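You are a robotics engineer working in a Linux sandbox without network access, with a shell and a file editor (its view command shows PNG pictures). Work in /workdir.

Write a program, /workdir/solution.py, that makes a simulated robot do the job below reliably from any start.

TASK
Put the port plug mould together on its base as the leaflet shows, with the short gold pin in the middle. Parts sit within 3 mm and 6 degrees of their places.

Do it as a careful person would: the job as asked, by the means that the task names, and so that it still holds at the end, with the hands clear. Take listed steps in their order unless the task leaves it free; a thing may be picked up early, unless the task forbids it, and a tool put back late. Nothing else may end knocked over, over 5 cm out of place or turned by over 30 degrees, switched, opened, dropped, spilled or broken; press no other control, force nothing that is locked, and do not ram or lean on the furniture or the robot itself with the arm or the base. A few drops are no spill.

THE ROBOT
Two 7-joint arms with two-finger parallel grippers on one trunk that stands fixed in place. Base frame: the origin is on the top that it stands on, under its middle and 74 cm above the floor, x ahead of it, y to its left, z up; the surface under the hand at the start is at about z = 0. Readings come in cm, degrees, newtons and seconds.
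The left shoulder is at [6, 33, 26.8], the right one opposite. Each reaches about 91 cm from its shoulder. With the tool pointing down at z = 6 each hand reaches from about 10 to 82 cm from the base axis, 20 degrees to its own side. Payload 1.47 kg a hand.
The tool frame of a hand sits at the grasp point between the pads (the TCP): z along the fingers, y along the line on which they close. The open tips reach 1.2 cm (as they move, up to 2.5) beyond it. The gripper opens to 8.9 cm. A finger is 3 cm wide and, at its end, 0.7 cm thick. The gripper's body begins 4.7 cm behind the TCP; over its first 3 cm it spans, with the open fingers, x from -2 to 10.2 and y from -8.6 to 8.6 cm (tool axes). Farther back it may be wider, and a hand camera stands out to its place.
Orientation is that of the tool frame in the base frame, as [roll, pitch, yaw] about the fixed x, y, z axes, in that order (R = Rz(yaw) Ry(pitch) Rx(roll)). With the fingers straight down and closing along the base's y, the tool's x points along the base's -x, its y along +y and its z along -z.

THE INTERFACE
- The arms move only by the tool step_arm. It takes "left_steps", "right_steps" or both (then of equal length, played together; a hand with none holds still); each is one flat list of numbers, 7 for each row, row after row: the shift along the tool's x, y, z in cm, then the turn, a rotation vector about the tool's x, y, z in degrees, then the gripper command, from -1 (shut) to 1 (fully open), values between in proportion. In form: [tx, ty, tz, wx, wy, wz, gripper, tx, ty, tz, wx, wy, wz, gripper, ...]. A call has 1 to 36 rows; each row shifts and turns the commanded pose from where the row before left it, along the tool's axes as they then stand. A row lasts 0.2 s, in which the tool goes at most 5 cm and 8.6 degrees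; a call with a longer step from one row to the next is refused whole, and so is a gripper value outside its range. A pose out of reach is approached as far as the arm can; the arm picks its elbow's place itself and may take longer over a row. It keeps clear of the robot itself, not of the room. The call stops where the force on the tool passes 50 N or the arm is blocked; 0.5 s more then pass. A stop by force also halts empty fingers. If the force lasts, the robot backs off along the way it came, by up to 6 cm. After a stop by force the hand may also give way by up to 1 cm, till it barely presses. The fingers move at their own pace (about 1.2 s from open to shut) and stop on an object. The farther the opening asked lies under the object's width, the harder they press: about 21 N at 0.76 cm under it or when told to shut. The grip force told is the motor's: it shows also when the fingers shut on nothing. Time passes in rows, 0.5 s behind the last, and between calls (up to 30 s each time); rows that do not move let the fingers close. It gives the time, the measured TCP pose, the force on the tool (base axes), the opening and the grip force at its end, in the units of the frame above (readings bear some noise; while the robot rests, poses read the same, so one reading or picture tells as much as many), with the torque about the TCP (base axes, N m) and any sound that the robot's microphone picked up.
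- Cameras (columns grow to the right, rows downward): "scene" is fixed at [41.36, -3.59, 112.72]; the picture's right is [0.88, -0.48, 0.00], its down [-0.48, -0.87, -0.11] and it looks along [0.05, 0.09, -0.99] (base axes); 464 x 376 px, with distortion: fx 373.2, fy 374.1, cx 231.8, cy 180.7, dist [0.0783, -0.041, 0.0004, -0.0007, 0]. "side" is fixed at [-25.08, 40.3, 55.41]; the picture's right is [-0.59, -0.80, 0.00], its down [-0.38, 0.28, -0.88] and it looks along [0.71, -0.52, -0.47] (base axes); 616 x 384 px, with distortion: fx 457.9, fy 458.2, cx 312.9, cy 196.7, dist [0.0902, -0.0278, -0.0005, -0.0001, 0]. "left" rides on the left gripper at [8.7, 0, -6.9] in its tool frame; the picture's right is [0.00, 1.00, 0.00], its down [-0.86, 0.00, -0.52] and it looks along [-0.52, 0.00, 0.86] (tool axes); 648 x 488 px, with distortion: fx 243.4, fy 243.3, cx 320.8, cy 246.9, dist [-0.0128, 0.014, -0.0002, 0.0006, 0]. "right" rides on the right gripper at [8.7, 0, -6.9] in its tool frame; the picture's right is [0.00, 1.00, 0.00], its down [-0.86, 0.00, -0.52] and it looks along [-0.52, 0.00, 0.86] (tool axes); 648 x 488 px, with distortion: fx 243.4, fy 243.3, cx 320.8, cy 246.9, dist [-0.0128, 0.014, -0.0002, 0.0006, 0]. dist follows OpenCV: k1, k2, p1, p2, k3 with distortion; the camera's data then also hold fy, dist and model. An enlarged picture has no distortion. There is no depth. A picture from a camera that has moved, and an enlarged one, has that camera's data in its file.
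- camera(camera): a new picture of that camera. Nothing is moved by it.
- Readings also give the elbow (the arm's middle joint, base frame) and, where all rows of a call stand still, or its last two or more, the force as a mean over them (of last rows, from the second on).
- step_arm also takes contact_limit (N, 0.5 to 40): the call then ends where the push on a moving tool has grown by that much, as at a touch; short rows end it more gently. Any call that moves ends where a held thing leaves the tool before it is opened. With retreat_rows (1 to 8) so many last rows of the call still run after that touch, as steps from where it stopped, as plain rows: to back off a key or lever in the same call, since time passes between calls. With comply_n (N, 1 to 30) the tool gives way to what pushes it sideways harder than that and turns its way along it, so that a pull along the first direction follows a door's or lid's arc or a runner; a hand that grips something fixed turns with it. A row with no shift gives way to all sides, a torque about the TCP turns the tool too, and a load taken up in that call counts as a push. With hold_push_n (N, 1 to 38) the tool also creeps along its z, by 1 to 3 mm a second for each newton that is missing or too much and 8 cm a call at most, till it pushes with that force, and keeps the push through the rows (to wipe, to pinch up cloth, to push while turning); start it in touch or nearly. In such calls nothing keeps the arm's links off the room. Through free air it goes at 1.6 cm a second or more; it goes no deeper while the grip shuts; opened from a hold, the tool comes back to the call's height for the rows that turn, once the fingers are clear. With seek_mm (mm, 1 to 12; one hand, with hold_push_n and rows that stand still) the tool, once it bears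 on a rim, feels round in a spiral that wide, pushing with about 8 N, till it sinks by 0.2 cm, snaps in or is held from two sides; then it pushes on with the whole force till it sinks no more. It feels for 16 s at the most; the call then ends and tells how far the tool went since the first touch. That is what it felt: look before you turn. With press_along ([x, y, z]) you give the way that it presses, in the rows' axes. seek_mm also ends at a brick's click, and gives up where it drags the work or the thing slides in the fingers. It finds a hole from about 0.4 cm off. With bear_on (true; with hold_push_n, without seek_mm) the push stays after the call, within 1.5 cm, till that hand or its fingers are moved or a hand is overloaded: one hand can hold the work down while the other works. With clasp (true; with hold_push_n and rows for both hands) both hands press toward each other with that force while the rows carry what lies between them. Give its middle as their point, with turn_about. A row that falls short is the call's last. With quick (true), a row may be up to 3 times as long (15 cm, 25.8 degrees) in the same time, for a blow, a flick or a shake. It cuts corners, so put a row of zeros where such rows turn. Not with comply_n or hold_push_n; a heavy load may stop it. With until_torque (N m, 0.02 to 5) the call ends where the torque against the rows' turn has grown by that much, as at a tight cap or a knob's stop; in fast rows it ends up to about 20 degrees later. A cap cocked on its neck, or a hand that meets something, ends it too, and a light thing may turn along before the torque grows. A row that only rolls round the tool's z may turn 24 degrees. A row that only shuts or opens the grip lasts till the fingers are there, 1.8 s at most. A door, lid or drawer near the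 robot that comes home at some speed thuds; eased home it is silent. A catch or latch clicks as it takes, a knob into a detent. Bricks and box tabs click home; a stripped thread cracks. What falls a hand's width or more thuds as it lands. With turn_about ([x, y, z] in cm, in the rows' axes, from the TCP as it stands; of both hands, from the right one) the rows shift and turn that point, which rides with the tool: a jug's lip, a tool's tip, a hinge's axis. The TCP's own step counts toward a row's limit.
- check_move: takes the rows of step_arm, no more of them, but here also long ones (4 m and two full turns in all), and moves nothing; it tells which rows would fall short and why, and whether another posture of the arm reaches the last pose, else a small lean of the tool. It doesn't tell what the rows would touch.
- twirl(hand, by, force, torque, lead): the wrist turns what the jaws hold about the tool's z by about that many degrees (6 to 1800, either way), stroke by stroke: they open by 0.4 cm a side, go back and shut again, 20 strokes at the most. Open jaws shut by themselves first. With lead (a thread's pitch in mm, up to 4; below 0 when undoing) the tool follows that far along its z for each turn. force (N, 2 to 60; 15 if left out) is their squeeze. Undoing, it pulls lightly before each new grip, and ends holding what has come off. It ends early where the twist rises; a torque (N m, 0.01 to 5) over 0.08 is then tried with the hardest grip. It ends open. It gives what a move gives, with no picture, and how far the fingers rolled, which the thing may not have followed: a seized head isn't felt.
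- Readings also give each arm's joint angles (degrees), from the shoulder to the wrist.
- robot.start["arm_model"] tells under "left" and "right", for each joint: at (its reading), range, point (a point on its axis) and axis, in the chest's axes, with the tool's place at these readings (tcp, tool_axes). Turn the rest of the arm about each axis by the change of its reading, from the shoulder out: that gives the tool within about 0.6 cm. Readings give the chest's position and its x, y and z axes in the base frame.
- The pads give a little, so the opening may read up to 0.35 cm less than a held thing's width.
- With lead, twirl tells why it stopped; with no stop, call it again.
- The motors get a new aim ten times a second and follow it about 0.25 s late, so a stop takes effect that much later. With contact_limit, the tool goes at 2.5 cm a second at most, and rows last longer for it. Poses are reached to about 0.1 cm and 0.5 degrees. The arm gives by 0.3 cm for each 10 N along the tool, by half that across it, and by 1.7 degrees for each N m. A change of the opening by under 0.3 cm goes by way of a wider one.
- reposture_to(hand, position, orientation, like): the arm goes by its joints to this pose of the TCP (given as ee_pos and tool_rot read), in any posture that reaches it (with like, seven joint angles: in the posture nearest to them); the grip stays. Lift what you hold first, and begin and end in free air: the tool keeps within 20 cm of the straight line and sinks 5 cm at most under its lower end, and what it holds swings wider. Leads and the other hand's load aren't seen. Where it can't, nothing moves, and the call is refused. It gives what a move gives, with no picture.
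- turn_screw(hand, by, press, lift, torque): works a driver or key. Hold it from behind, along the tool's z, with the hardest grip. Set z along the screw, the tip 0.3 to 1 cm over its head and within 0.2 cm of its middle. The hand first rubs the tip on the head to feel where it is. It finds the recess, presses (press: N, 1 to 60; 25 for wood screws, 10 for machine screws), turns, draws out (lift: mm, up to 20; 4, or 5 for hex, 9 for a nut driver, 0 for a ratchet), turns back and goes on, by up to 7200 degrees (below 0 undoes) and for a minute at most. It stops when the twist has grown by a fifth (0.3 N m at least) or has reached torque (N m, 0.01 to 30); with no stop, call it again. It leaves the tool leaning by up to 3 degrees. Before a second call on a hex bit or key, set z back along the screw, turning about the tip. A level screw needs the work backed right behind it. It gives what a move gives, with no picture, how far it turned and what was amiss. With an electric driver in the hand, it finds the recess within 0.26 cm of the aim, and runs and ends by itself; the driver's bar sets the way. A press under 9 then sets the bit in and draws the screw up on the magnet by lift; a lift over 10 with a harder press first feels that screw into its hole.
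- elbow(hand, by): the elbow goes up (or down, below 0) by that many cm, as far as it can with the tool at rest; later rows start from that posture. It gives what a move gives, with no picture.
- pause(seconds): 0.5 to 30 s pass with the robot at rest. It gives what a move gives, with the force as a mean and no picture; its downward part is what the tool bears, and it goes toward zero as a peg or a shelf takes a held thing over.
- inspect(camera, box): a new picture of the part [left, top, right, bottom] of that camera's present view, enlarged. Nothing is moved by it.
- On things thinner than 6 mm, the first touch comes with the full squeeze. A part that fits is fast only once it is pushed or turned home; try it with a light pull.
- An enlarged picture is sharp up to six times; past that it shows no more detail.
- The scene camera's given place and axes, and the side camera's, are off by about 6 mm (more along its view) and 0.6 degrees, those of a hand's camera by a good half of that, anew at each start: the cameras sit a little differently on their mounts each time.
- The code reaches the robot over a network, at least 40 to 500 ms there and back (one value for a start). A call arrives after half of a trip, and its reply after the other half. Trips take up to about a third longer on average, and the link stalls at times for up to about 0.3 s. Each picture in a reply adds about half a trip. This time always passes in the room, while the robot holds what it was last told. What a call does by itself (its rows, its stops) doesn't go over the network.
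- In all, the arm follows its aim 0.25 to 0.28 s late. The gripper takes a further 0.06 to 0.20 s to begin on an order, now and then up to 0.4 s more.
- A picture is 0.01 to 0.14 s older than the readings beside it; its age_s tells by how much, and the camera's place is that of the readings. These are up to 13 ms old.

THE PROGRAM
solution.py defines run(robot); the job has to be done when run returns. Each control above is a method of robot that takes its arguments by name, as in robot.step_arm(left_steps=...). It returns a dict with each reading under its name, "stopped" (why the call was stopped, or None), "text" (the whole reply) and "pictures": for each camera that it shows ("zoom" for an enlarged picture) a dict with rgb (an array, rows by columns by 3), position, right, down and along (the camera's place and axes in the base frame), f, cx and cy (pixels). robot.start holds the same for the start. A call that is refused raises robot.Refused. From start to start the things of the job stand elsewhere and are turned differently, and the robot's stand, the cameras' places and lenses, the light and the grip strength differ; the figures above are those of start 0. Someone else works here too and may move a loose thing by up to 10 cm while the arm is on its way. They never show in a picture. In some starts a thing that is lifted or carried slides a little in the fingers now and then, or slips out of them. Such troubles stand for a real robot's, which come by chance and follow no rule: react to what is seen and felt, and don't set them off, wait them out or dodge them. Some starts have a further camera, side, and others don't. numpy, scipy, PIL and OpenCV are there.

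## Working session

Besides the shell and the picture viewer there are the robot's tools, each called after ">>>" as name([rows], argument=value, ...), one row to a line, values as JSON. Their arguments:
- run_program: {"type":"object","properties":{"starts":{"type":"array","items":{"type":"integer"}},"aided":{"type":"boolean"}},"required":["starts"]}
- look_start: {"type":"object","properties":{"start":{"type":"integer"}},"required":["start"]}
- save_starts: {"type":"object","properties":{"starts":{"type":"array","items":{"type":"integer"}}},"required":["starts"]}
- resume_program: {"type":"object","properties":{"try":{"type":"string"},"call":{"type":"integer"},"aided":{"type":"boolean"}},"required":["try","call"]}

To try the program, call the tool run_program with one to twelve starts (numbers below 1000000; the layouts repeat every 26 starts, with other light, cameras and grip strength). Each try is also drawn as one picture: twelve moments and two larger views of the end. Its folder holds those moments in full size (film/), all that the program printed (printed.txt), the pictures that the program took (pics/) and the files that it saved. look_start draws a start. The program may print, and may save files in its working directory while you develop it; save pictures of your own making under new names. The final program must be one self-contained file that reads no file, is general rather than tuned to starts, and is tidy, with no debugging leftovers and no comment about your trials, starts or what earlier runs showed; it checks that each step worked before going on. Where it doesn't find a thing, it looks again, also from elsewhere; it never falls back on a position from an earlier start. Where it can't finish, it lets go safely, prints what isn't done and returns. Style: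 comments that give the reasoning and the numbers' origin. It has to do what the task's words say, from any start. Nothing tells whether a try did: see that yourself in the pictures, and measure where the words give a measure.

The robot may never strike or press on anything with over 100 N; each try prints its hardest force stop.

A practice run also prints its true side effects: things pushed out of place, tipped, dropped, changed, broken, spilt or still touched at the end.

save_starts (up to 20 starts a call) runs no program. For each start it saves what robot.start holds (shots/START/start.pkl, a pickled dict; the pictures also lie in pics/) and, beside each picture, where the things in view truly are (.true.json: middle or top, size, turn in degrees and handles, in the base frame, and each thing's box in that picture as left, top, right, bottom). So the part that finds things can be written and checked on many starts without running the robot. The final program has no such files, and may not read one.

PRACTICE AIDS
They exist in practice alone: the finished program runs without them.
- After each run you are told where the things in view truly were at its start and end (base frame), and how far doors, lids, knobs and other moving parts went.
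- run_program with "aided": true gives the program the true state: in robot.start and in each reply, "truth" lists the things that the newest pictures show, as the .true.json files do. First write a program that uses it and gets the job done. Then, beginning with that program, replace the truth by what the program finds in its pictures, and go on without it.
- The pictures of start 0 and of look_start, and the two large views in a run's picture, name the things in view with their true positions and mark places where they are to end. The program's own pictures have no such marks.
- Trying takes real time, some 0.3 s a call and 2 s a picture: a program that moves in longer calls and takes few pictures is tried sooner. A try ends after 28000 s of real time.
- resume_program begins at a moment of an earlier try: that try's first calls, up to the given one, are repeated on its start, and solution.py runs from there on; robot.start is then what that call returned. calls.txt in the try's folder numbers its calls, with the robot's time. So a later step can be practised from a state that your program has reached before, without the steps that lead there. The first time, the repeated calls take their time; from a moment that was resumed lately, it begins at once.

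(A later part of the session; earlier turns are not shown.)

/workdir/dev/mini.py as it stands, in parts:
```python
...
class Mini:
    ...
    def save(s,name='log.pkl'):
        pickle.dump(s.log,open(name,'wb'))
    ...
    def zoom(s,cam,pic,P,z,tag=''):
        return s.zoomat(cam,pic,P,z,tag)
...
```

```bash
cd /workdir; cat tmp/truth.py tmp/spheres.py tmp/top.py tmp/armov.py; cat solution.py
```

```text
import json,glob
def truth(s,root='/workdir/shots'):
    out={}
    for f in glob.glob(f'{root}/{s}/pics/*.true.json'):
        for t in json.load(open(f))['things']:
            out[(t['name'],tuple(t['centre']))]=t
    return sorted(out.values(),key=lambda t:t['name'])
if __name__=='__main__':
    for s in range(26):
        T=truth(s)
        print(s,len(T),' '.join(f"{''.join(w[:3] for w in t['name'].split())}({t['centre'][0]:.0f},{t['centre'][1]:.0f})"+(f"T{t['tilt']}" if t['tilt'] else '') for t in T))
    sizes=set()
    for s in range(26):
        for t in truth(s): sizes.add((t['name'],tuple(t['size']),tuple(t['foot_top_z']),tuple(t.keys())))
    for x in sorted(sizes): print(x[:3])
SPH=[(-1,0,0,-22,5.2),(-1,0,0,-15,5.2),(-1,0,0,-8,5.2),(0,0,0,0,5.5),(0,0,-2,0,5.5),(1,0,7.5,0,5.5),(1,0,7,5,5.2),(1,0,4,10,5),(1,0,0,14,5),(2,0,0,20,5),(2,2.5,0,25,5),(2,5.25,0,29.3,5),(2,5.25,2,29.3,5),
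(3,5.25,-7,29.3,5),(3,3,-6.5,34,5),(3,-1,-3,39,4.5),(3,-2.5,0,43,4.5),(4,-2.5,0,48,4.5),(4,-2.5,-3,52,4),(4,-2.5,-7,57,3),(4,-2.5,-7,63.5,3.5),(5,-2.5,0,63.5,4.5),(5,-10.1,0,63.5,4.5),(5,-10.1,0,69,4.5),(6,-10.1,0,76,5),(6,-10.1,0,80,5)]
exec(open('dev/fit0.py').read())
from PIL import Image
import sys
xs=np.arange(-30,125,0.5); ys=np.arange(75,-75,-0.5)
X,Y=np.meshgrid(xs,ys); P=np.c_[X.ravel(),Y.ravel(),np.zeros(X.size)]
def rect(v):
    uv=v.project(P).astype(np.float32); Xc=(P-v.p0)@v.R0
    uv[(Xc[:,2]<1)|(np.hypot(Xc[:,0],Xc[:,1])>Xc[:,2]*(1.7 if v.f[0]<250 else 1))]=-9
    return cv2.remap(v.rgb,uv[:,0].reshape(X.shape),uv[:,1].reshape(X.shape),1)
ims=[]
for s in range(26):
    d=pickle.load(open(f'shots/{s}/start.pkl','rb'))
    R=[rect(View(d['pictures'][c])).astype(float) for c in ('scene','side','left','right')]
    out=R[0].copy(); have=np.zeros(X.shape,bool)
    for r in R:
        a=np.log((r[...,0]+5)/(r[...,1]+5)); b=np.log((r[...,2]+5)/(r[...,1]+5))
        t=ndi.binary_opening((a>0.15)&(a<0.45)&(b<-0.2)&(b>-0.6)&(r[...,1]>40),iterations=2)
        out[t&~have]=r[t&~have]; have|=t
    out[~have]*=0.6
    im=out.astype(np.uint8)
    for y in (-50,0,50): cv2.line(im,(0,int((75-y)*2)),(400,int((75-y)*2)),(0,255,255),1)
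    for x in (0,50,100): cv2.line(im,(int((x+30)*2),0),(int((x+30)*2),300),(0,255,255),1)
    for y in (-33,33): cv2.circle(im,(72,(75-y)*2),13,(255,0,255),1)
    cv2.putText(im,str(s),(5,20),0,0.7,(255,255,0),2)
    ims.append(im)
while len(ims)%6: ims.append(ims[0]*0)
Image.fromarray(np.vstack([np.hstack(ims[i:i+6]) for i in range(0,len(ims),6)])).save('tmp/a.png')
exec(open('dev/mini.py').read()); exec(open('dev/kin0.py').read()); exec(open('dev/fit0.py').read())
from PIL import Image
# (link, x, y, z, r) in the zero pose of the right arm, relative to the shoulder
exec(open('tmp/spheres.py').read())
d=pickle.load(open('shots/5/start.pkl','rb'))
L=pickle.load(open('runs/006_start5/log.pkl','rb'))
ims=[]
for tag,r,last in L:
    if tag not in('arm','armside'): continue
    pic=list(r['pictures'].values())[0]; v=View(pic); S=1.7 if tag=='arm' else 1.28
    im=cv2.resize(pic['rgb'],None,fx=S,fy=S,interpolation=cv2.INTER_CUBIC)
    for h in ('left','right'):
        K=Kin(d,h); F0=K.chain(np.zeros(7))[4]; F=K.chain(np.array(last[h+'_joint angles']))[4]
        m=np.zeros(im.shape[:2],np.uint8)
        for k,x,y,z,rad in SPH:
            X=np.array([[x,y,z]])*[1,1 if h=='right' else -1,1]+K.pt[0]
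            if k>=0: X=(X-F0[k][1])@F0[k][0]; X=X@F[k][0].T+F[k][1]
            dep=((X-v.p0)@v.R0[:,2])[0]
            if dep<10: continue
            uv=v.project(X)[0]*S
            cv2.circle(m,tuple(int(a) for a in uv),int(rad*v.f[0]/dep*S),255,-1)
        cv2.drawContours(im,cv2.findContours(m,cv2.RETR_LIST,1)[0],-1,(255,0,255),1)
    ims.append(im)
a=ims[0::2]; b=[x[:,:a[0].shape[1]] for x in ims[1::2]]
b=[np.pad(x,((0,0),(0,a[0].shape[1]-x.shape[1]),(0,0))) for x in b]
Image.fromarray(np.vstack([np.hstack(a[:2]),np.hstack(a[2:4]),np.hstack([b[0],b[2]])])).save('tmp/a.png')
import numpy as np, pickle, time
from scipy.spatial.transform import Rotation as Rot
def Rz(a): return Rot.from_euler('z',a,degrees=True).as_matrix()
def Ry(a): return Rot.from_euler('y',a,degrees=True).as_matrix()
def Rx(a): return Rot.from_euler('x',a,degrees=True).as_matrix()
DOWN=np.diag([-1.,1,-1])
class Mini:
    def __init__(s,robot):
        s.r=robot; s.last=robot.start; s.g={'left':1,'right':1}; s.log=[]
    def pose(s,h):
        return np.array(s.last[h+'_ee_pos'],float), Rot.from_euler('xyz',s.last[h+'_tool_rot'],degrees=True).as_matrix()
    def rows(s,h,p1,R1,g,step=4.0,turn=8.0):
        p0,R0=s.pose(h)
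        rv=Rot.from_matrix(R0.T@R1).as_rotvec(degrees=True)
        n=int(max(1,np.ceil(np.linalg.norm(p1-p0)/step),np.ceil(np.linalg.norm(rv)/turn)))
        rows=[];R=R0
        for i in range(n):
            rows.append(list(R.T@(p1-p0)/n)+list(rv/n)+[g])
            R=R@Rot.from_rotvec(rv/n,degrees=True).as_matrix()
        return rows
    def go(s,h,p,R=None,g=None,step=4.0,**kw):
        if g is not None: s.g[h]=g
        if R is None: R=s.pose(h)[1]
        rows=s.rows(h,np.array(p,float),R,s.g[h],step)
        for i in range(0,len(rows),36):
            t=time.time()
            s.last=s.r.step_arm(**{h+'_steps':[float(v) for r in rows[i:i+36] for v in r]},**kw)
            p1,R1=s.pose(h)
            print('go',h,np.round(p,2),'err',np.round(p1-p,2),np.round(Rot.from_matrix(R1@R.T).as_rotvec(degrees=True),2),s.last['stopped'],list(s.last['pictures']),'t',s.last['time'],'real %.1f'%(time.time()-t))
        return s.last
    def keep(s,tag,r):
        s.log.append((tag,r,{k:v for k,v in s.last.items() if k!='pictures'}))
    def cam(s,h,tag=''):
        r=s.r.camera(camera=h); s.keep(tag,r); return r['pictures'][h]
    def zoomat(s,h,pic,P,z,tag=''):
        d=np.array(P)-pic['position']
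        u=pic['f']*d@pic['right']/(d@pic['along'])+pic['cx']; v=pic['f']*d@pic['down']/(d@pic['along'])+pic['cy']
        H,W=pic['rgb'].shape[:2]
        w,hh=W/z,H/z
        l=min(max(u-w/2,0),W-w); t=min(max(v-hh/2,0),H-hh)
        r=s.r.inspect(camera=h,box=[int(l),int(t),int(l+w),int(t+hh)]); s.keep(tag,r); return r['pictures']['zoom']
    def save(s,name='log.pkl'):
        pickle.dump(s.log,open(name,'wb'))
    def rep(s,h,p,R,j3=0,q=None):
        if q is None: q=s.K[h].nominal(h,p,R,j3)
        if q is None: print('no ik',p); return None
        t=time.time(); t0=s.last['time']
        try:
            s.last=s.r.reposture_to(hand=h,position=[float(v) for v in p],orientation=[float(v) for v in Rot.from_matrix(R).as_euler('xyz',degrees=True)],like=[float(v) for v in q])
        except s.r.Refused as e:
            print('refused',np.round(p,1),e); return None
        p1,R1=s.pose(h)
        print('rep',h,np.round(p,1),'err',np.round(p1-p,2),np.round(Rot.from_matrix(R1@R.T).as_rotvec(degrees=True),2),'dq',np.round(s.last[h+'_joint angles']-q,1),s.last['stopped'],'dt %.1f'%(s.last['time']-t0),'real %.1f'%(time.time()-t))
        return s.last
    def zoom(s,cam,pic,P,z,tag=''):
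        return s.zoomat(cam,pic,P,z,tag)
    def view(s,h,B,yaw,tilt,dist,z,tag,j3=0):
        R=Rz(yaw)@Ry(tilt)@DOWN
        cdir=R@np.array([-0.52,0,0.856])
        c=np.array(B)-cdir*dist
        p=c-R@np.array([8.7,0,-6.9])
        if s.rep(h,p,R,j3) is None: return
        s.last=s.r.pause(seconds=0.5)
        H,W=488,648; w,hh=W/z,H/z
        r=s.r.inspect(camera=h,box=[int(321-w/2),int(247-hh/2),int(321+w/2),int(247+hh/2)]); s.keep(tag,r)
class Kin:
    def __init__(s,start,h):
        m=start['arm_model'][h]
        s.C=np.array(start['chest axes'],float).T; s.c=np.array(start['chest position'],float)
        s.at=np.array(m['at']); s.lim=np.array(m['range'])
        s.pt=np.array(m['point'])@s.C.T+s.c; s.ax=np.array(m['axis'])@s.C.T
        s.ax/=np.linalg.norm(s.ax,axis=1)[:,None]
        s.tcp=s.C@np.array(m['tcp'])+s.c; s.R0=Rot.from_matrix(s.C@np.array(m['tool_axes']).T).as_matrix()
    def chain(s,q):
        R=np.eye(3); t=np.zeros(3); P=[];A=[];F=[]
        Rs=Rot.from_rotvec(s.ax*np.radians(q-s.at)[:,None]).as_matrix()
        for i in range(7):
            P.append(R@s.pt[i]+t); A.append(R@s.ax[i])
            t=t+R@(s.pt[i]-Rs[i]@s.pt[i]); R=R@Rs[i]; F.append((R,t))
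        return R@s.tcp+t,R@s.R0,np.array(P),np.array(A),F
    def ik(s,p,R,q,fix=None,it=100):
        q=np.array(q,float)
        for _ in range(it):
            p0,R0,P,A,_=s.chain(q)
            e=np.r_[p-p0,Rot.from_matrix(R@R0.T).as_rotvec()*30]
            if np.linalg.norm(e)<0.005: return q
            J=np.vstack([np.cross(A,p0-P).T,A.T*30])
            if fix is not None: J[:,fix]=0
            dq=J.T@np.linalg.solve(J@J.T+1*np.eye(6),e)
            dq*=min(1,0.3/np.abs(dq).max())
            q=np.clip(q+np.degrees(dq),s.lim[:,0],s.lim[:,1])
        return None
    def nominal(s,h,p,R,j3=0):
        sh=s.pt[0]; w=np.array(p)-R[:,2]*24.68
        az=np.degrees(np.arctan2(w[1]-sh[1],w[0]-sh[0])); sg=1 if h=='right' else -1
        yaw=np.degrees(np.arctan2(R[1,0],R[0,0]))
        j7=((az-yaw+180)%360-180)*sg
        return s.ik(np.array(p,float),R,[az*sg,0,j3,100,0,90,j7],fix=2)
def run(robot):
    m=Mini(robot); m.K={h:Kin(robot.start,h) for h in ('left','right')}
    S=robot.start['pictures']
    T={}
    for t in robot.start['truth']: T.setdefault(t['name'],[]).append(t)
    def joints(h,q):
        p,R=m.K[h].chain(np.array(q,float))[:2]
        return m.rep(h,p,R,q=np.array(q,float))
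    joints('right',[30,-10,0,85,0,100,-120])
    joints('right',[20,0,0,55,0,110,-90])
    for q in ([30,50,0,45,0,60,0],[30,75,0,15,0,60,0],[15,75,90,45,0,70,0],[35,60,0,45,90,90,0]):
        joints('left',q)
        m.cam('scene','arm'); m.cam('side','armside')
    joints('left',[30,10,0,100,0,70,0])
    for name,z,views in [('ejector plate',4,[(0,0),(60,10),(110,0)]),('retainer plate',4,[(0,0),(60,10),(-40,0)]),('core plate',3,[(-30,0),(0,10),(-60,10)]),('spacer block',5,[(90,0),(180,0),(135,20),(30,-15)]),('sprue puller',2.5,[(90,0),(10,0),(135,20),(30,-15)])]:
        t=min(T[name],key=lambda t:np.hypot(t['centre'][0]-6,t['centre'][1]-33))
        c=np.array(t['centre'])
        for yaw,tilt in views:
            m.view('left',c,yaw,tilt,31,z,name)
    for yaw,tilt in [(0,0),(60,0),(120,0),(180,0),(90,20),(-40,15)]:
        m.view('left',[48,2,4],yaw,tilt,33,2.2,'base')
    m.save()
```

View /workdir/start0/pics/000_scene.png

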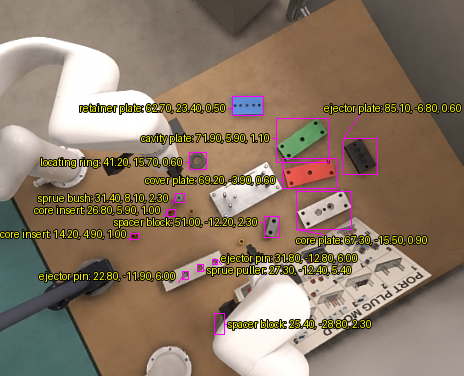

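```bash
cd /workdir; python3 tmp/truth.py | head -60; ls pics runs/006_start5 runs/006_start5/pics | head -80
```

```text
0 16 cavpla(72,6) corins(14,5) corins(27,6) corpla(67,-16) covpla(69,-4) ejepin(32,-13) ejepin(23,-12) ejepla(85,-7) locrin(41,16) retpla(63,23) retspr(41,-12) retspr(32,3) spablo(25,-29) spablo(51,-12) sprbus(31,8) sprpul(27,-12)
1 16 cavpla(18,-12) corins(40,10) corins(39,-15) corpla(25,16) covpla(17,3) ejepin(62,13) ejepin(71,13) ejepla(3,-16) locrin(59,-13) retpla(4,14) retspr(72,-0) retspr(53,-6) spablo(64,28) spablo(74,-13) sprbus(47,16) sprpul(67,13)
2 16 cavpla(45,-16) corins(69,6) corins(63,6) corpla(38,14) covpla(28,2) ejepin(66,14) ejepin(75,15) ejepla(15,4) locrin(63,-9) retpla(10,-10) retspr(83,-9) retspr(56,-12) spablo(51,16) spablo(64,-1) sprbus(73,-6) sprpul(70,14)
3 16 cavpla(89,11) corins(38,11) corins(54,12) corpla(82,-17) covpla(71,4) ejepin(29,-14) ejepin(21,-16) ejepla(63,15) locrin(16,-7) retpla(64,-16) retspr(36,1) retspr(4,10) spablo(41,-13) spablo(20,4) sprbus(39,-8) sprpul(25,-15)
4 16 cavpla(5,-16) corins(43,-15) corins(60,-21) corpla(24,11) covpla(17,0) ejepin(52,15) ejepin(60,12) ejepla(0,21) locrin(86,10) retpla(10,13) retspr(48,-12) retspr(76,-5) spablo(36,-14) spablo(74,26) sprbus(48,-20) sprpul(56,14)
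5 16 cavpla(69,25) corins(50,8) corins(46,-18) corpla(69,-16) covpla(50,19) ejepin(39,-14) ejepin(30,-12) ejepla(69,5) locrin(11,14) retpla(66,-6) retspr(15,-11) retspr(4,-7) spablo(31,0) spablo(46,-10) sprbus(8,-19) sprpul(34,-13)
6 16 cavpla(54,-13) corins(9,-12) corins(46,-7) corpla(73,-0) covpla(51,16) ejepin(34,-3) ejepin(26,-0) ejepla(87,6) locrin(34,11) retpla(86,-18) retspr(40,-12) retspr(16,1) spablo(34,-14) spablo(12,14) sprbus(14,-26) sprpul(30,-2)
7 16 cavpla(29,-20) corins(68,-1) corins(77,-11) corpla(28,13) covpla(29,2) ejepin(70,12) ejepin(77,7) ejepla(13,-14) locrin(60,-25) retpla(14,4) retspr(71,-11) retspr(85,-2) spablo(54,-12) spablo(46,16) sprbus(56,6) sprpul(74,10)
8 16 cavpla(30,-24) corins(40,10) corins(57,-18) corpla(27,13) covpla(21,1) ejepin(59,-3) ejepin(67,2) ejepla(19,-15) locrin(83,13) retpla(4,18) retspr(82,7) retspr(57,16) spablo(78,-13) spablo(47,-14) sprbus(61,11) sprpul(63,-1)
9 16 cavpla(48,14) corins(5,13) corins(22,-5) corpla(39,-12) covpla(60,1) ejepin(26,-12) ejepin(17,-12) ejepla(80,1) locrin(4,-21) retpla(69,-13) retspr(7,3) retspr(3,-7) spablo(18,28) spablo(12,-20) sprbus(18,1) sprpul(21,-12)
10 16 cavpla(76,17) corins(19,10) corins(36,5) corpla(51,-10) covpla(71,-0) ejepin(32,-12) ejepin(23,-12) ejepla(78,-22) locrin(39,-14) retpla(82,7) retspr(52,14) retspr(24,8) spablo(56,21) spablo(22,-1) sprbus(31,15) sprpul(28,-12)
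11 16 cavpla(58,17) corins(31,-16) corins(26,16) corpla(42,-12) covpla(62,-6) ejepin(25,-13) ejepin(16,-13) ejepla(81,1) locrin(23,-2) retpla(79,20) retspr(15,-4) retspr(41,17) spablo(9,17) spablo(34,12) sprbus(16,-19) sprpul(21,-13)
12 16 cavpla(56,20) corins(29,2) corins(43,-17) corpla(64,-16) covpla(71,2) ejepin(32,-9) ejepin(23,-8) ejepla(80,24) locrin(50,-15) retpla(88,-20) retspr(33,-34) retspr(23,2) spablo(29,13) spablo(5,13) sprbus(28,-18) sprpul(27,-9)
13 16 cavpla(53,15) corins(10,3) corins(43,-14) corpla(66,-14) covpla(69,2) ejepin(26,-3) ejepin(17,-4) ejepla(71,17) locrin(32,6) retpla(88,-7) retspr(39,22) retspr(35,28) spablo(49,-14) spablo(36,-3) sprbus(29,-17) sprpul(21,-4)
14 16 cavpla(22,-20) corins(54,-4) corins(33,9) corpla(11,12) covpla(48,-16) ejepin(58,13) ejepin(67,15) ejepla(5,-13) locrin(82,7) retpla(22,15) retspr(59,-9) retspr(66,1) spablo(80,-10) spablo(40,13) sprbus(65,-9) sprpul(62,14)
15 16 cavpla(49,20) corins(59,-19) corins(27,-15) corpla(70,-15) covpla(72,2) ejepin(34,-3) ejepin(25,-3) ejepla(66,20) locrin(48,-11) retpla(89,-9) retspr(11,2) retspr(16,-10) spablo(39,-16) spablo(22,-25) sprbus(10,-9) sprpul(29,-3)
16 16 cavpla(47,37) corins(25,5) corins(16,5) corpla(55,16) covpla(33,28) ejepin(35,2) ejepin(27,-3) ejepla(71,26) locrin(20,-13) retpla(61,49) retspr(28,-15) retspr(22,9) spablo(8,-22) spablo(-6,-9) sprbus(43,7) sprpul(31,-0)
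17 16 cavpla(48,13) corins(40,-9) corins(17,-18) corpla(71,-24) covpla(54,27) ejepin(22,-12) ejepin(13,-12) ejepla(83,8) locrin(14,-4) retpla(70,4) retspr(-5,-18) retspr(32,9) spablo(16,19) spablo(23,9) sprbus(31,-11) sprpul(18,-12)
18 16 cavpla(38,40) corins(45,21) corins(6,-4) corpla(54,16) covpla(51,30) ejepin(31,-4) ejepin(22,-7) ejepla(59,43) locrin(32,-23) retpla(74,28) retspr(13,-22) retspr(31,24) spablo(35,30) spablo(3,-13) sprbus(26,15) sprpul(26,-6)
19 16 cavpla(64,21) corins(64,3) corins(30,19) corpla(44,-12) covpla(84,-5) ejepin(28,-13) ejepin(19,-13) ejepla(62,-13) locrin(26,-26) retpla(84,7) retspr(29,-6) retspr(33,-10) spablo(13,6) spablo(48,15) sprbus(35,-0) sprpul(24,-13)
20 16 cavpla(53,32) corins(40,3) corins(21,-1) corpla(70,22) covpla(30,31) ejepin(38,-4) ejepin(30,-10) ejepla(62,47) locrin(18,22) retpla(72,37) retspr(10,-1) retspr(12,20) spablo(47,5) spablo(11,-20) sprbus(9,8) sprpul(34,-7)
21 16 cavpla(38,-16) corins(52,-15) corins(61,-25) corpla(45,14) covpla(30,1) ejepin(61,10) ejepin(69,6) ejepla(14,-4) locrin(81,-1) retpla(10,7) retspr(75,-16) retspr(86,7) spablo(50,-9) spablo(72,-6) sprbus(58,18) sprpul(65,8)
22 16 cavpla(64,23) corins(55,-9) corins(53,-20) corpla(69,-10) covpla(43,14) ejepin(33,-10) ejepin(24,-11) ejepla(80,21) locrin(17,6) retpla(87,-4) retspr(22,-3) retspr(18,-17) spablo(33,-19) spablo(31,-1) sprbus(36,6) sprpul(29,-10)
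23 16 cavpla(52,24) corins(9,-11) corins(9,-5) corpla(63,-11) covpla(46,-12) ejepin(29,-17) ejepin(21,-12) ejepla(67,10) locrin(26,15) retpla(86,-8) retspr(1,-10) retspr(13,22) spablo(12,15) spablo(18,-0) sprbus(34,11) sprpul(25,-15)
24 16 cavpla(42,44) corins(47,8) corins(40,-1) corpla(61,17) covpla(52,25) ejepin(26,-1) ejepin(20,-7) ejepla(60,48) locrin(22,20) retpla(71,28) retspr(-8,6) retspr(40,5) spablo(32,-17) spablo(20,3) sprbus(10,-2) sprpul(23,-4)
25 16 cavpla(76,21) corins(66,1) corins(51,8) corpla(68,-13) covpla(46,-15) ejepin(33,-6) ejepin(26,-1) ejepla(80,6) locrin(32,18) retpla(85,-19) retspr(19,12) retspr(22,18) spablo(49,14) spablo(11,-7) sprbus(23,-15) sprpul(29,-4)
('cavity plate', (15.0, 5.6, 2.2), (0.0, 2.2))
('cavity plate', (15.0, 5.6, 2.2), (0.0, 2.2))
('core insert', (2.0, 2.0, 2.0), (0.0, 2.0))
('core insert', (2.0, 2.0, 2.0), (0.0, 2.0))
('core plate', (15.0, 5.6, 1.8), (0.0, 1.8))
('core plate', (15.0, 5.6, 1.8), (0.0, 1.8))
('cover plate', (15.0, 5.6, 1.2), (0.0, 1.2))
('ejector pin', (1.4, 1.4, 6.8), (2.6, 9.4))
('ejector pin', (1.4, 1.4, 6.8), (2.6, 9.4))
('ejector plate', (9.4, 5.6, 1.2), (0.0, 1.2))
('ejector plate', (9.4, 5.6, 1.2), (0.0, 1.2))
('locating ring', (5.0, 5.0, 1.1), (0.0, 1.1))
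('locating ring', (5.0, 5.0, 1.1), (0.0, 1.1))
('retainer plate', (9.4, 5.6, 1.0), (0.0, 1.0))
('retainer plate', (9.4, 5.6, 1.0), (0.0, 1.0))
('return spring', (1.6, 1.5, 2.3), (0.0, 2.3))
('return spring', (1.6, 1.5, 2.3), (0.0, 2.3))
('spacer block', (2.6, 5.6, 4.6), (0.0, 4.6))
('spacer block', (2.6, 5.6, 4.6), (0.0, 4.6))
('sprue bush', (2.6, 2.6, 4.6), (0.0, 4.6))
('sprue bush', (2.6, 2.6, 4.6), (0.0, 4.6))
('sprue puller', (1.4, 1.4, 5.6), (2.6, 8.2))
('sprue puller', (1.4, 1.4, 5.6), (2.6, 8.2))
pics:

runs/006_start5:
calls.txt
film
film.png
log.pkl
pics
printed.txt
solution.py

runs/006_start5/pics:
000_left.json
000_left.png
000_right.json
000_right.png
000_scene.json
000_scene.png
000_side.json
000_side.png
005_scene.json
005_scene.png
006_side.json
006_side.png
008_scene.json
008_scene.png
009_side.json
009_side.png
011_scene.json
011_scene.png
012_side.json
012_side.png
014_scene.json
014_scene.png
015_side.json
015_side.png
020_zoom.json
020_zoom.png
023_zoom.json
023_zoom.png
027_zoom.json
027_zoom.png
031_zoom.json
031_zoom.png
035_zoom.json
035_zoom.png
038_zoom.json
038_zoom.png
042_zoom.json
042_zoom.png
045_zoom.json
045_zoom.png
049_zoom.json
049_zoom.png
052_zoom.json
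052_zoom.png
056_zoom.json
056_zoom.png
059_zoom.json
059_zoom.png
063_zoom.json
063_zoom.png
067_zoom.json
067_zoom.png
070_zoom.json
070_zoom.png
074_zoom.json
074_zoom.png
078_zoom.json
078_zoom.png
```

```bash
cd /workdir; cat > tmp/sheet.py <<'E'
import pickle,sys,numpy as np,cv2
from PIL import Image
def sheet(ims,cols,name='/workdir/tmp/a.png',scale=1.0):
    ims=[cv2.resize(i,None,fx=scale,fy=scale,interpolation=cv2.INTER_AREA if scale<1 else cv2.INTER_CUBIC) if scale!=1 else i for i in ims]
    H=max(i.shape[0] for i in ims); W=max(i.shape[1] for i in ims)
    ims=[np.pad(i,((0,H-i.shape[0]),(0,W-i.shape[1]),(0,0))) for i in ims]
    while len(ims)%cols: ims.append(ims[0]*0)
    Image.fromarray(np.vstack([np.hstack(ims[i:i+cols]) for i in range(0,len(ims),cols)])).save(name)
E
python3 - <<'E'
import sys; sys.path.insert(0,'tmp')
from sheet import *
L=pickle.load(open('runs/005_start22/log.pkl','rb'))
print([t for t,_,_ in L])
ims=[list(r['pictures'].values())[0]['rgb'] for t,r,_ in L if t in('sprue bush','core insert','return spring','locating ring')]
sheet(ims,4,scale=0.6)
L=pickle.load(open('runs/006_start5/log.pkl','rb'))
ims=[list(r['pictures'].values())[0]['rgb'] for t,r,_ in L if t not in('arm','armside')]
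sheet(ims[::2],4,'tmp/b.png',scale=0.6)
E
```

```text
['grip', 'gripside', 'fingers', 'grip', 'gripside', 'fingers', 'grip', 'gripside', 'fingers', 'grip', 'gripside', 'fingers', 'grip', 'gripside', 'fingers', 'grip', 'gripside', 'fingers', 'cover plate', 'cover plate', 'cover plate', 'cavity plate', 'cavity plate', 'cavity plate', 'sprue bush', 'sprue bush', 'core insert', 'core insert', 'core insert', 'return spring', 'return spring', 'locating ring', 'locating ring', 'locating ring']
```

View /workdir/tmp/a.png

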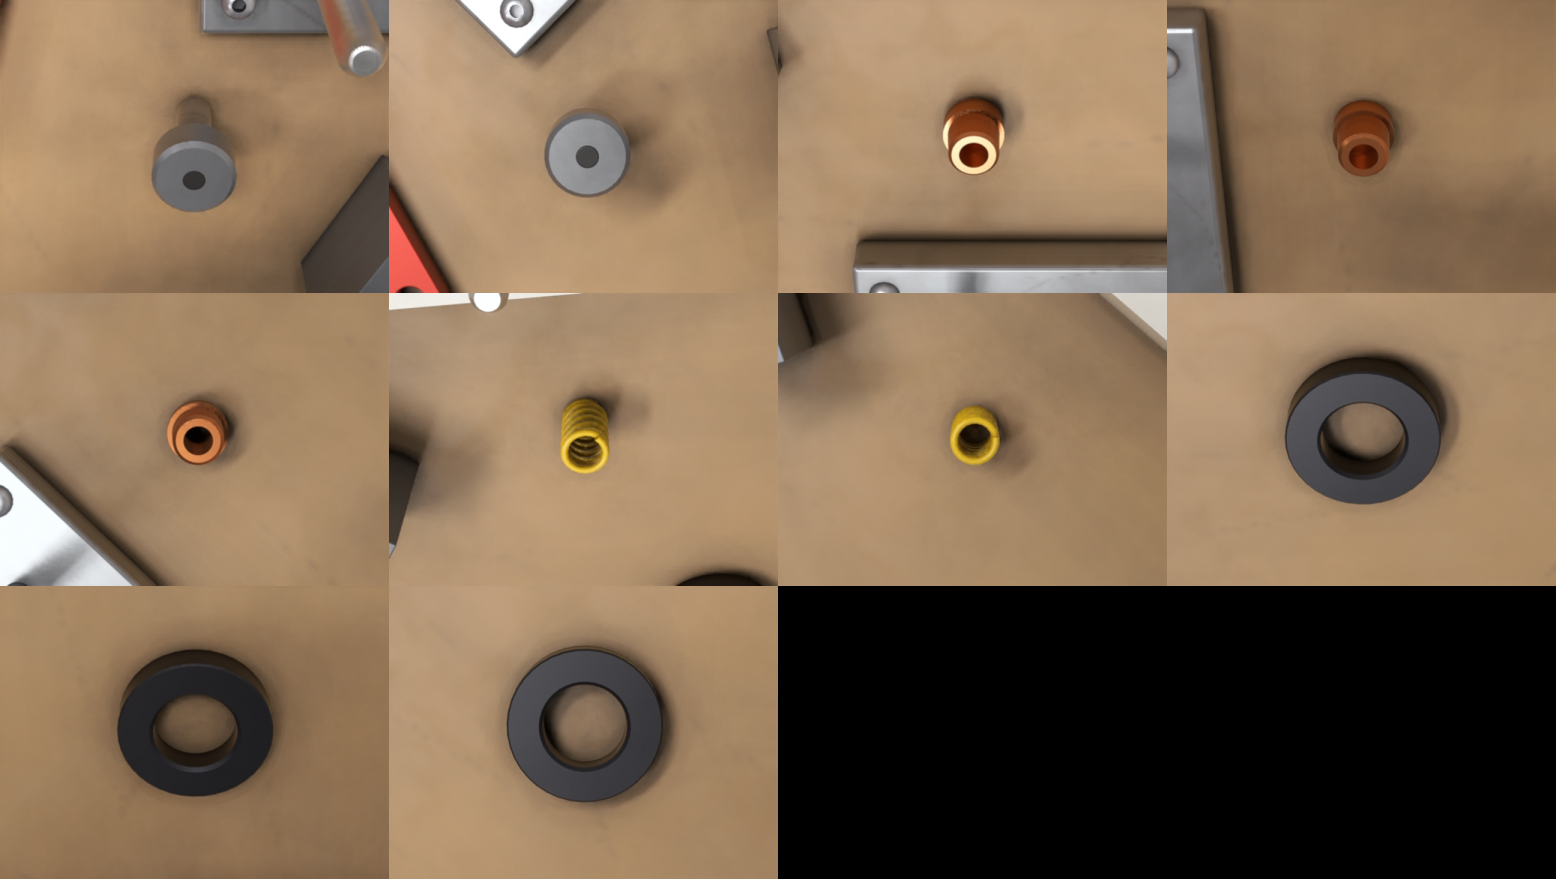

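View /workdir/tmp/b.png

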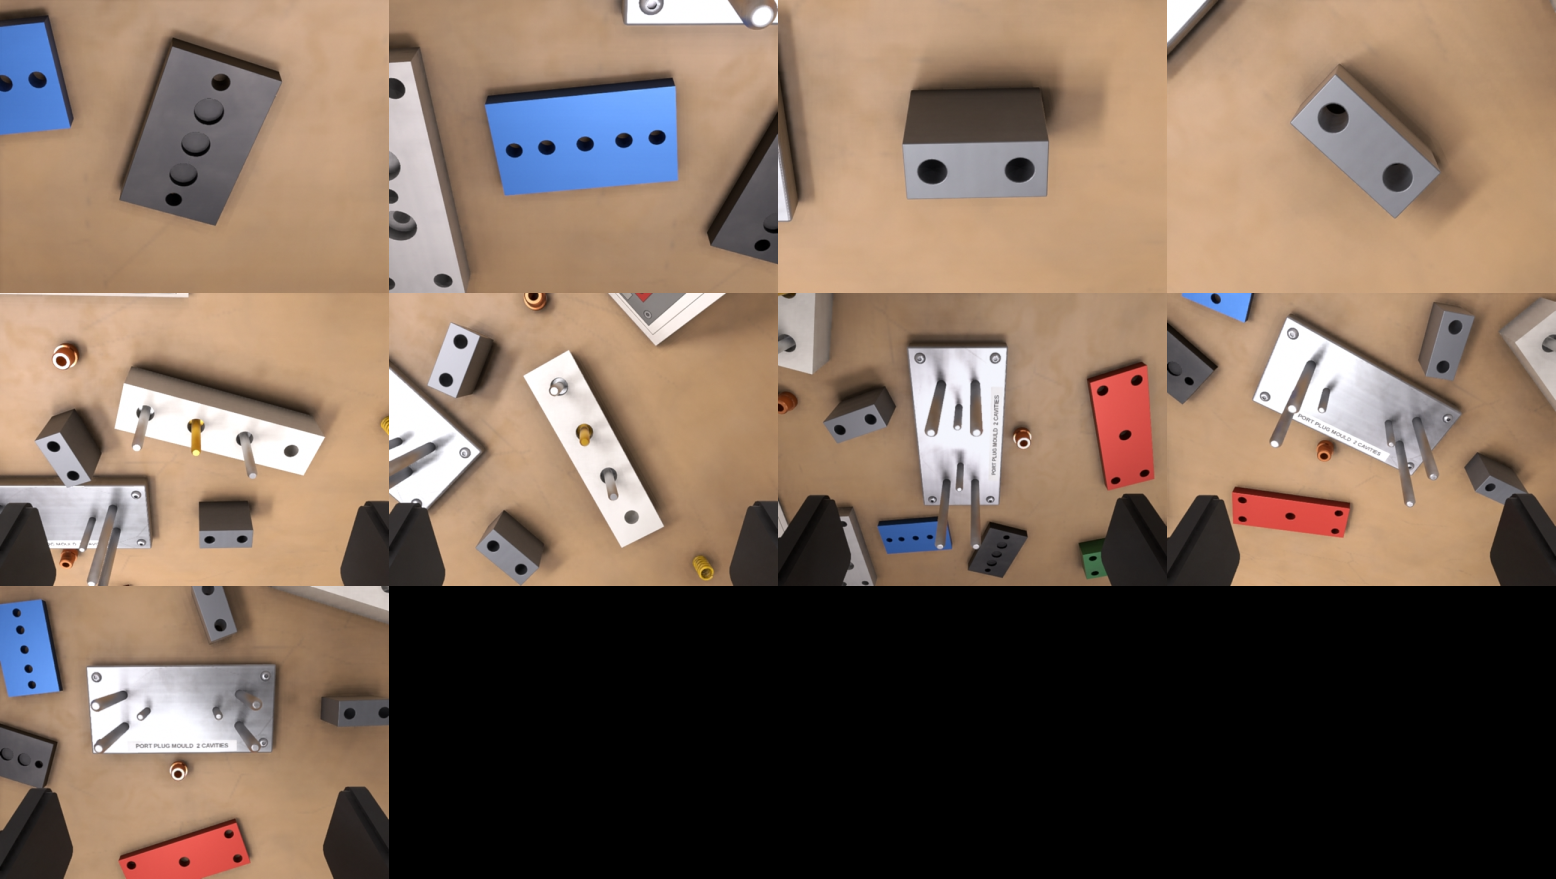

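```bash
cd /workdir; ls runs/003_start22/pics runs/004_start22/pics | grep png | tr '\n' ' '; python3 - <<'E'
import sys,glob; sys.path.insert(0,'tmp')
from sheet import *
fs=sorted(glob.glob('runs/003_start22/pics/*zoom.png'))
print(fs)
sheet([np.array(Image.open(f).convert('RGB')) for f in fs[:6]],3)
E
```

```text
000_left.png 000_right.png 000_scene.png 000_side.png 001_zoom.png 002_zoom.png 003_zoom.png 004_zoom.png 005_zoom.png 006_zoom.png 007_zoom.png 008_zoom.png 009_zoom.png 010_zoom.png 012_zoom.png 013_zoom.png 000_left.png 000_right.png 000_scene.png 000_side.png 003_left.png 008_left.png 009_zoom.png 012_left.png 013_zoom.png 015_left.png 016_zoom.png 018_left.png 020_zoom.png 022_left.png 023_zoom.png 025_left.png 027_zoom.png 029_left.png 030_zoom.png 033_left.png 034_zoom.png 036_left.png 037_zoom.png ['runs/003_start22/pics/001_zoom.png', 'runs/003_start22/pics/002_zoom.png', 'runs/003_start22/pics/003_zoom.png', 'runs/003_start22/pics/004_zoom.png', 'runs/003_start22/pics/005_zoom.png', 'runs/003_start22/pics/006_zoom.png', 'runs/003_start22/pics/007_zoom.png', 'runs/003_start22/pics/008_zoom.png', 'runs/003_start22/pics/009_zoom.png', 'runs/003_start22/pics/010_zoom.png', 'runs/003_start22/pics/012_zoom.png', 'runs/003_start22/pics/013_zoom.png']
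```

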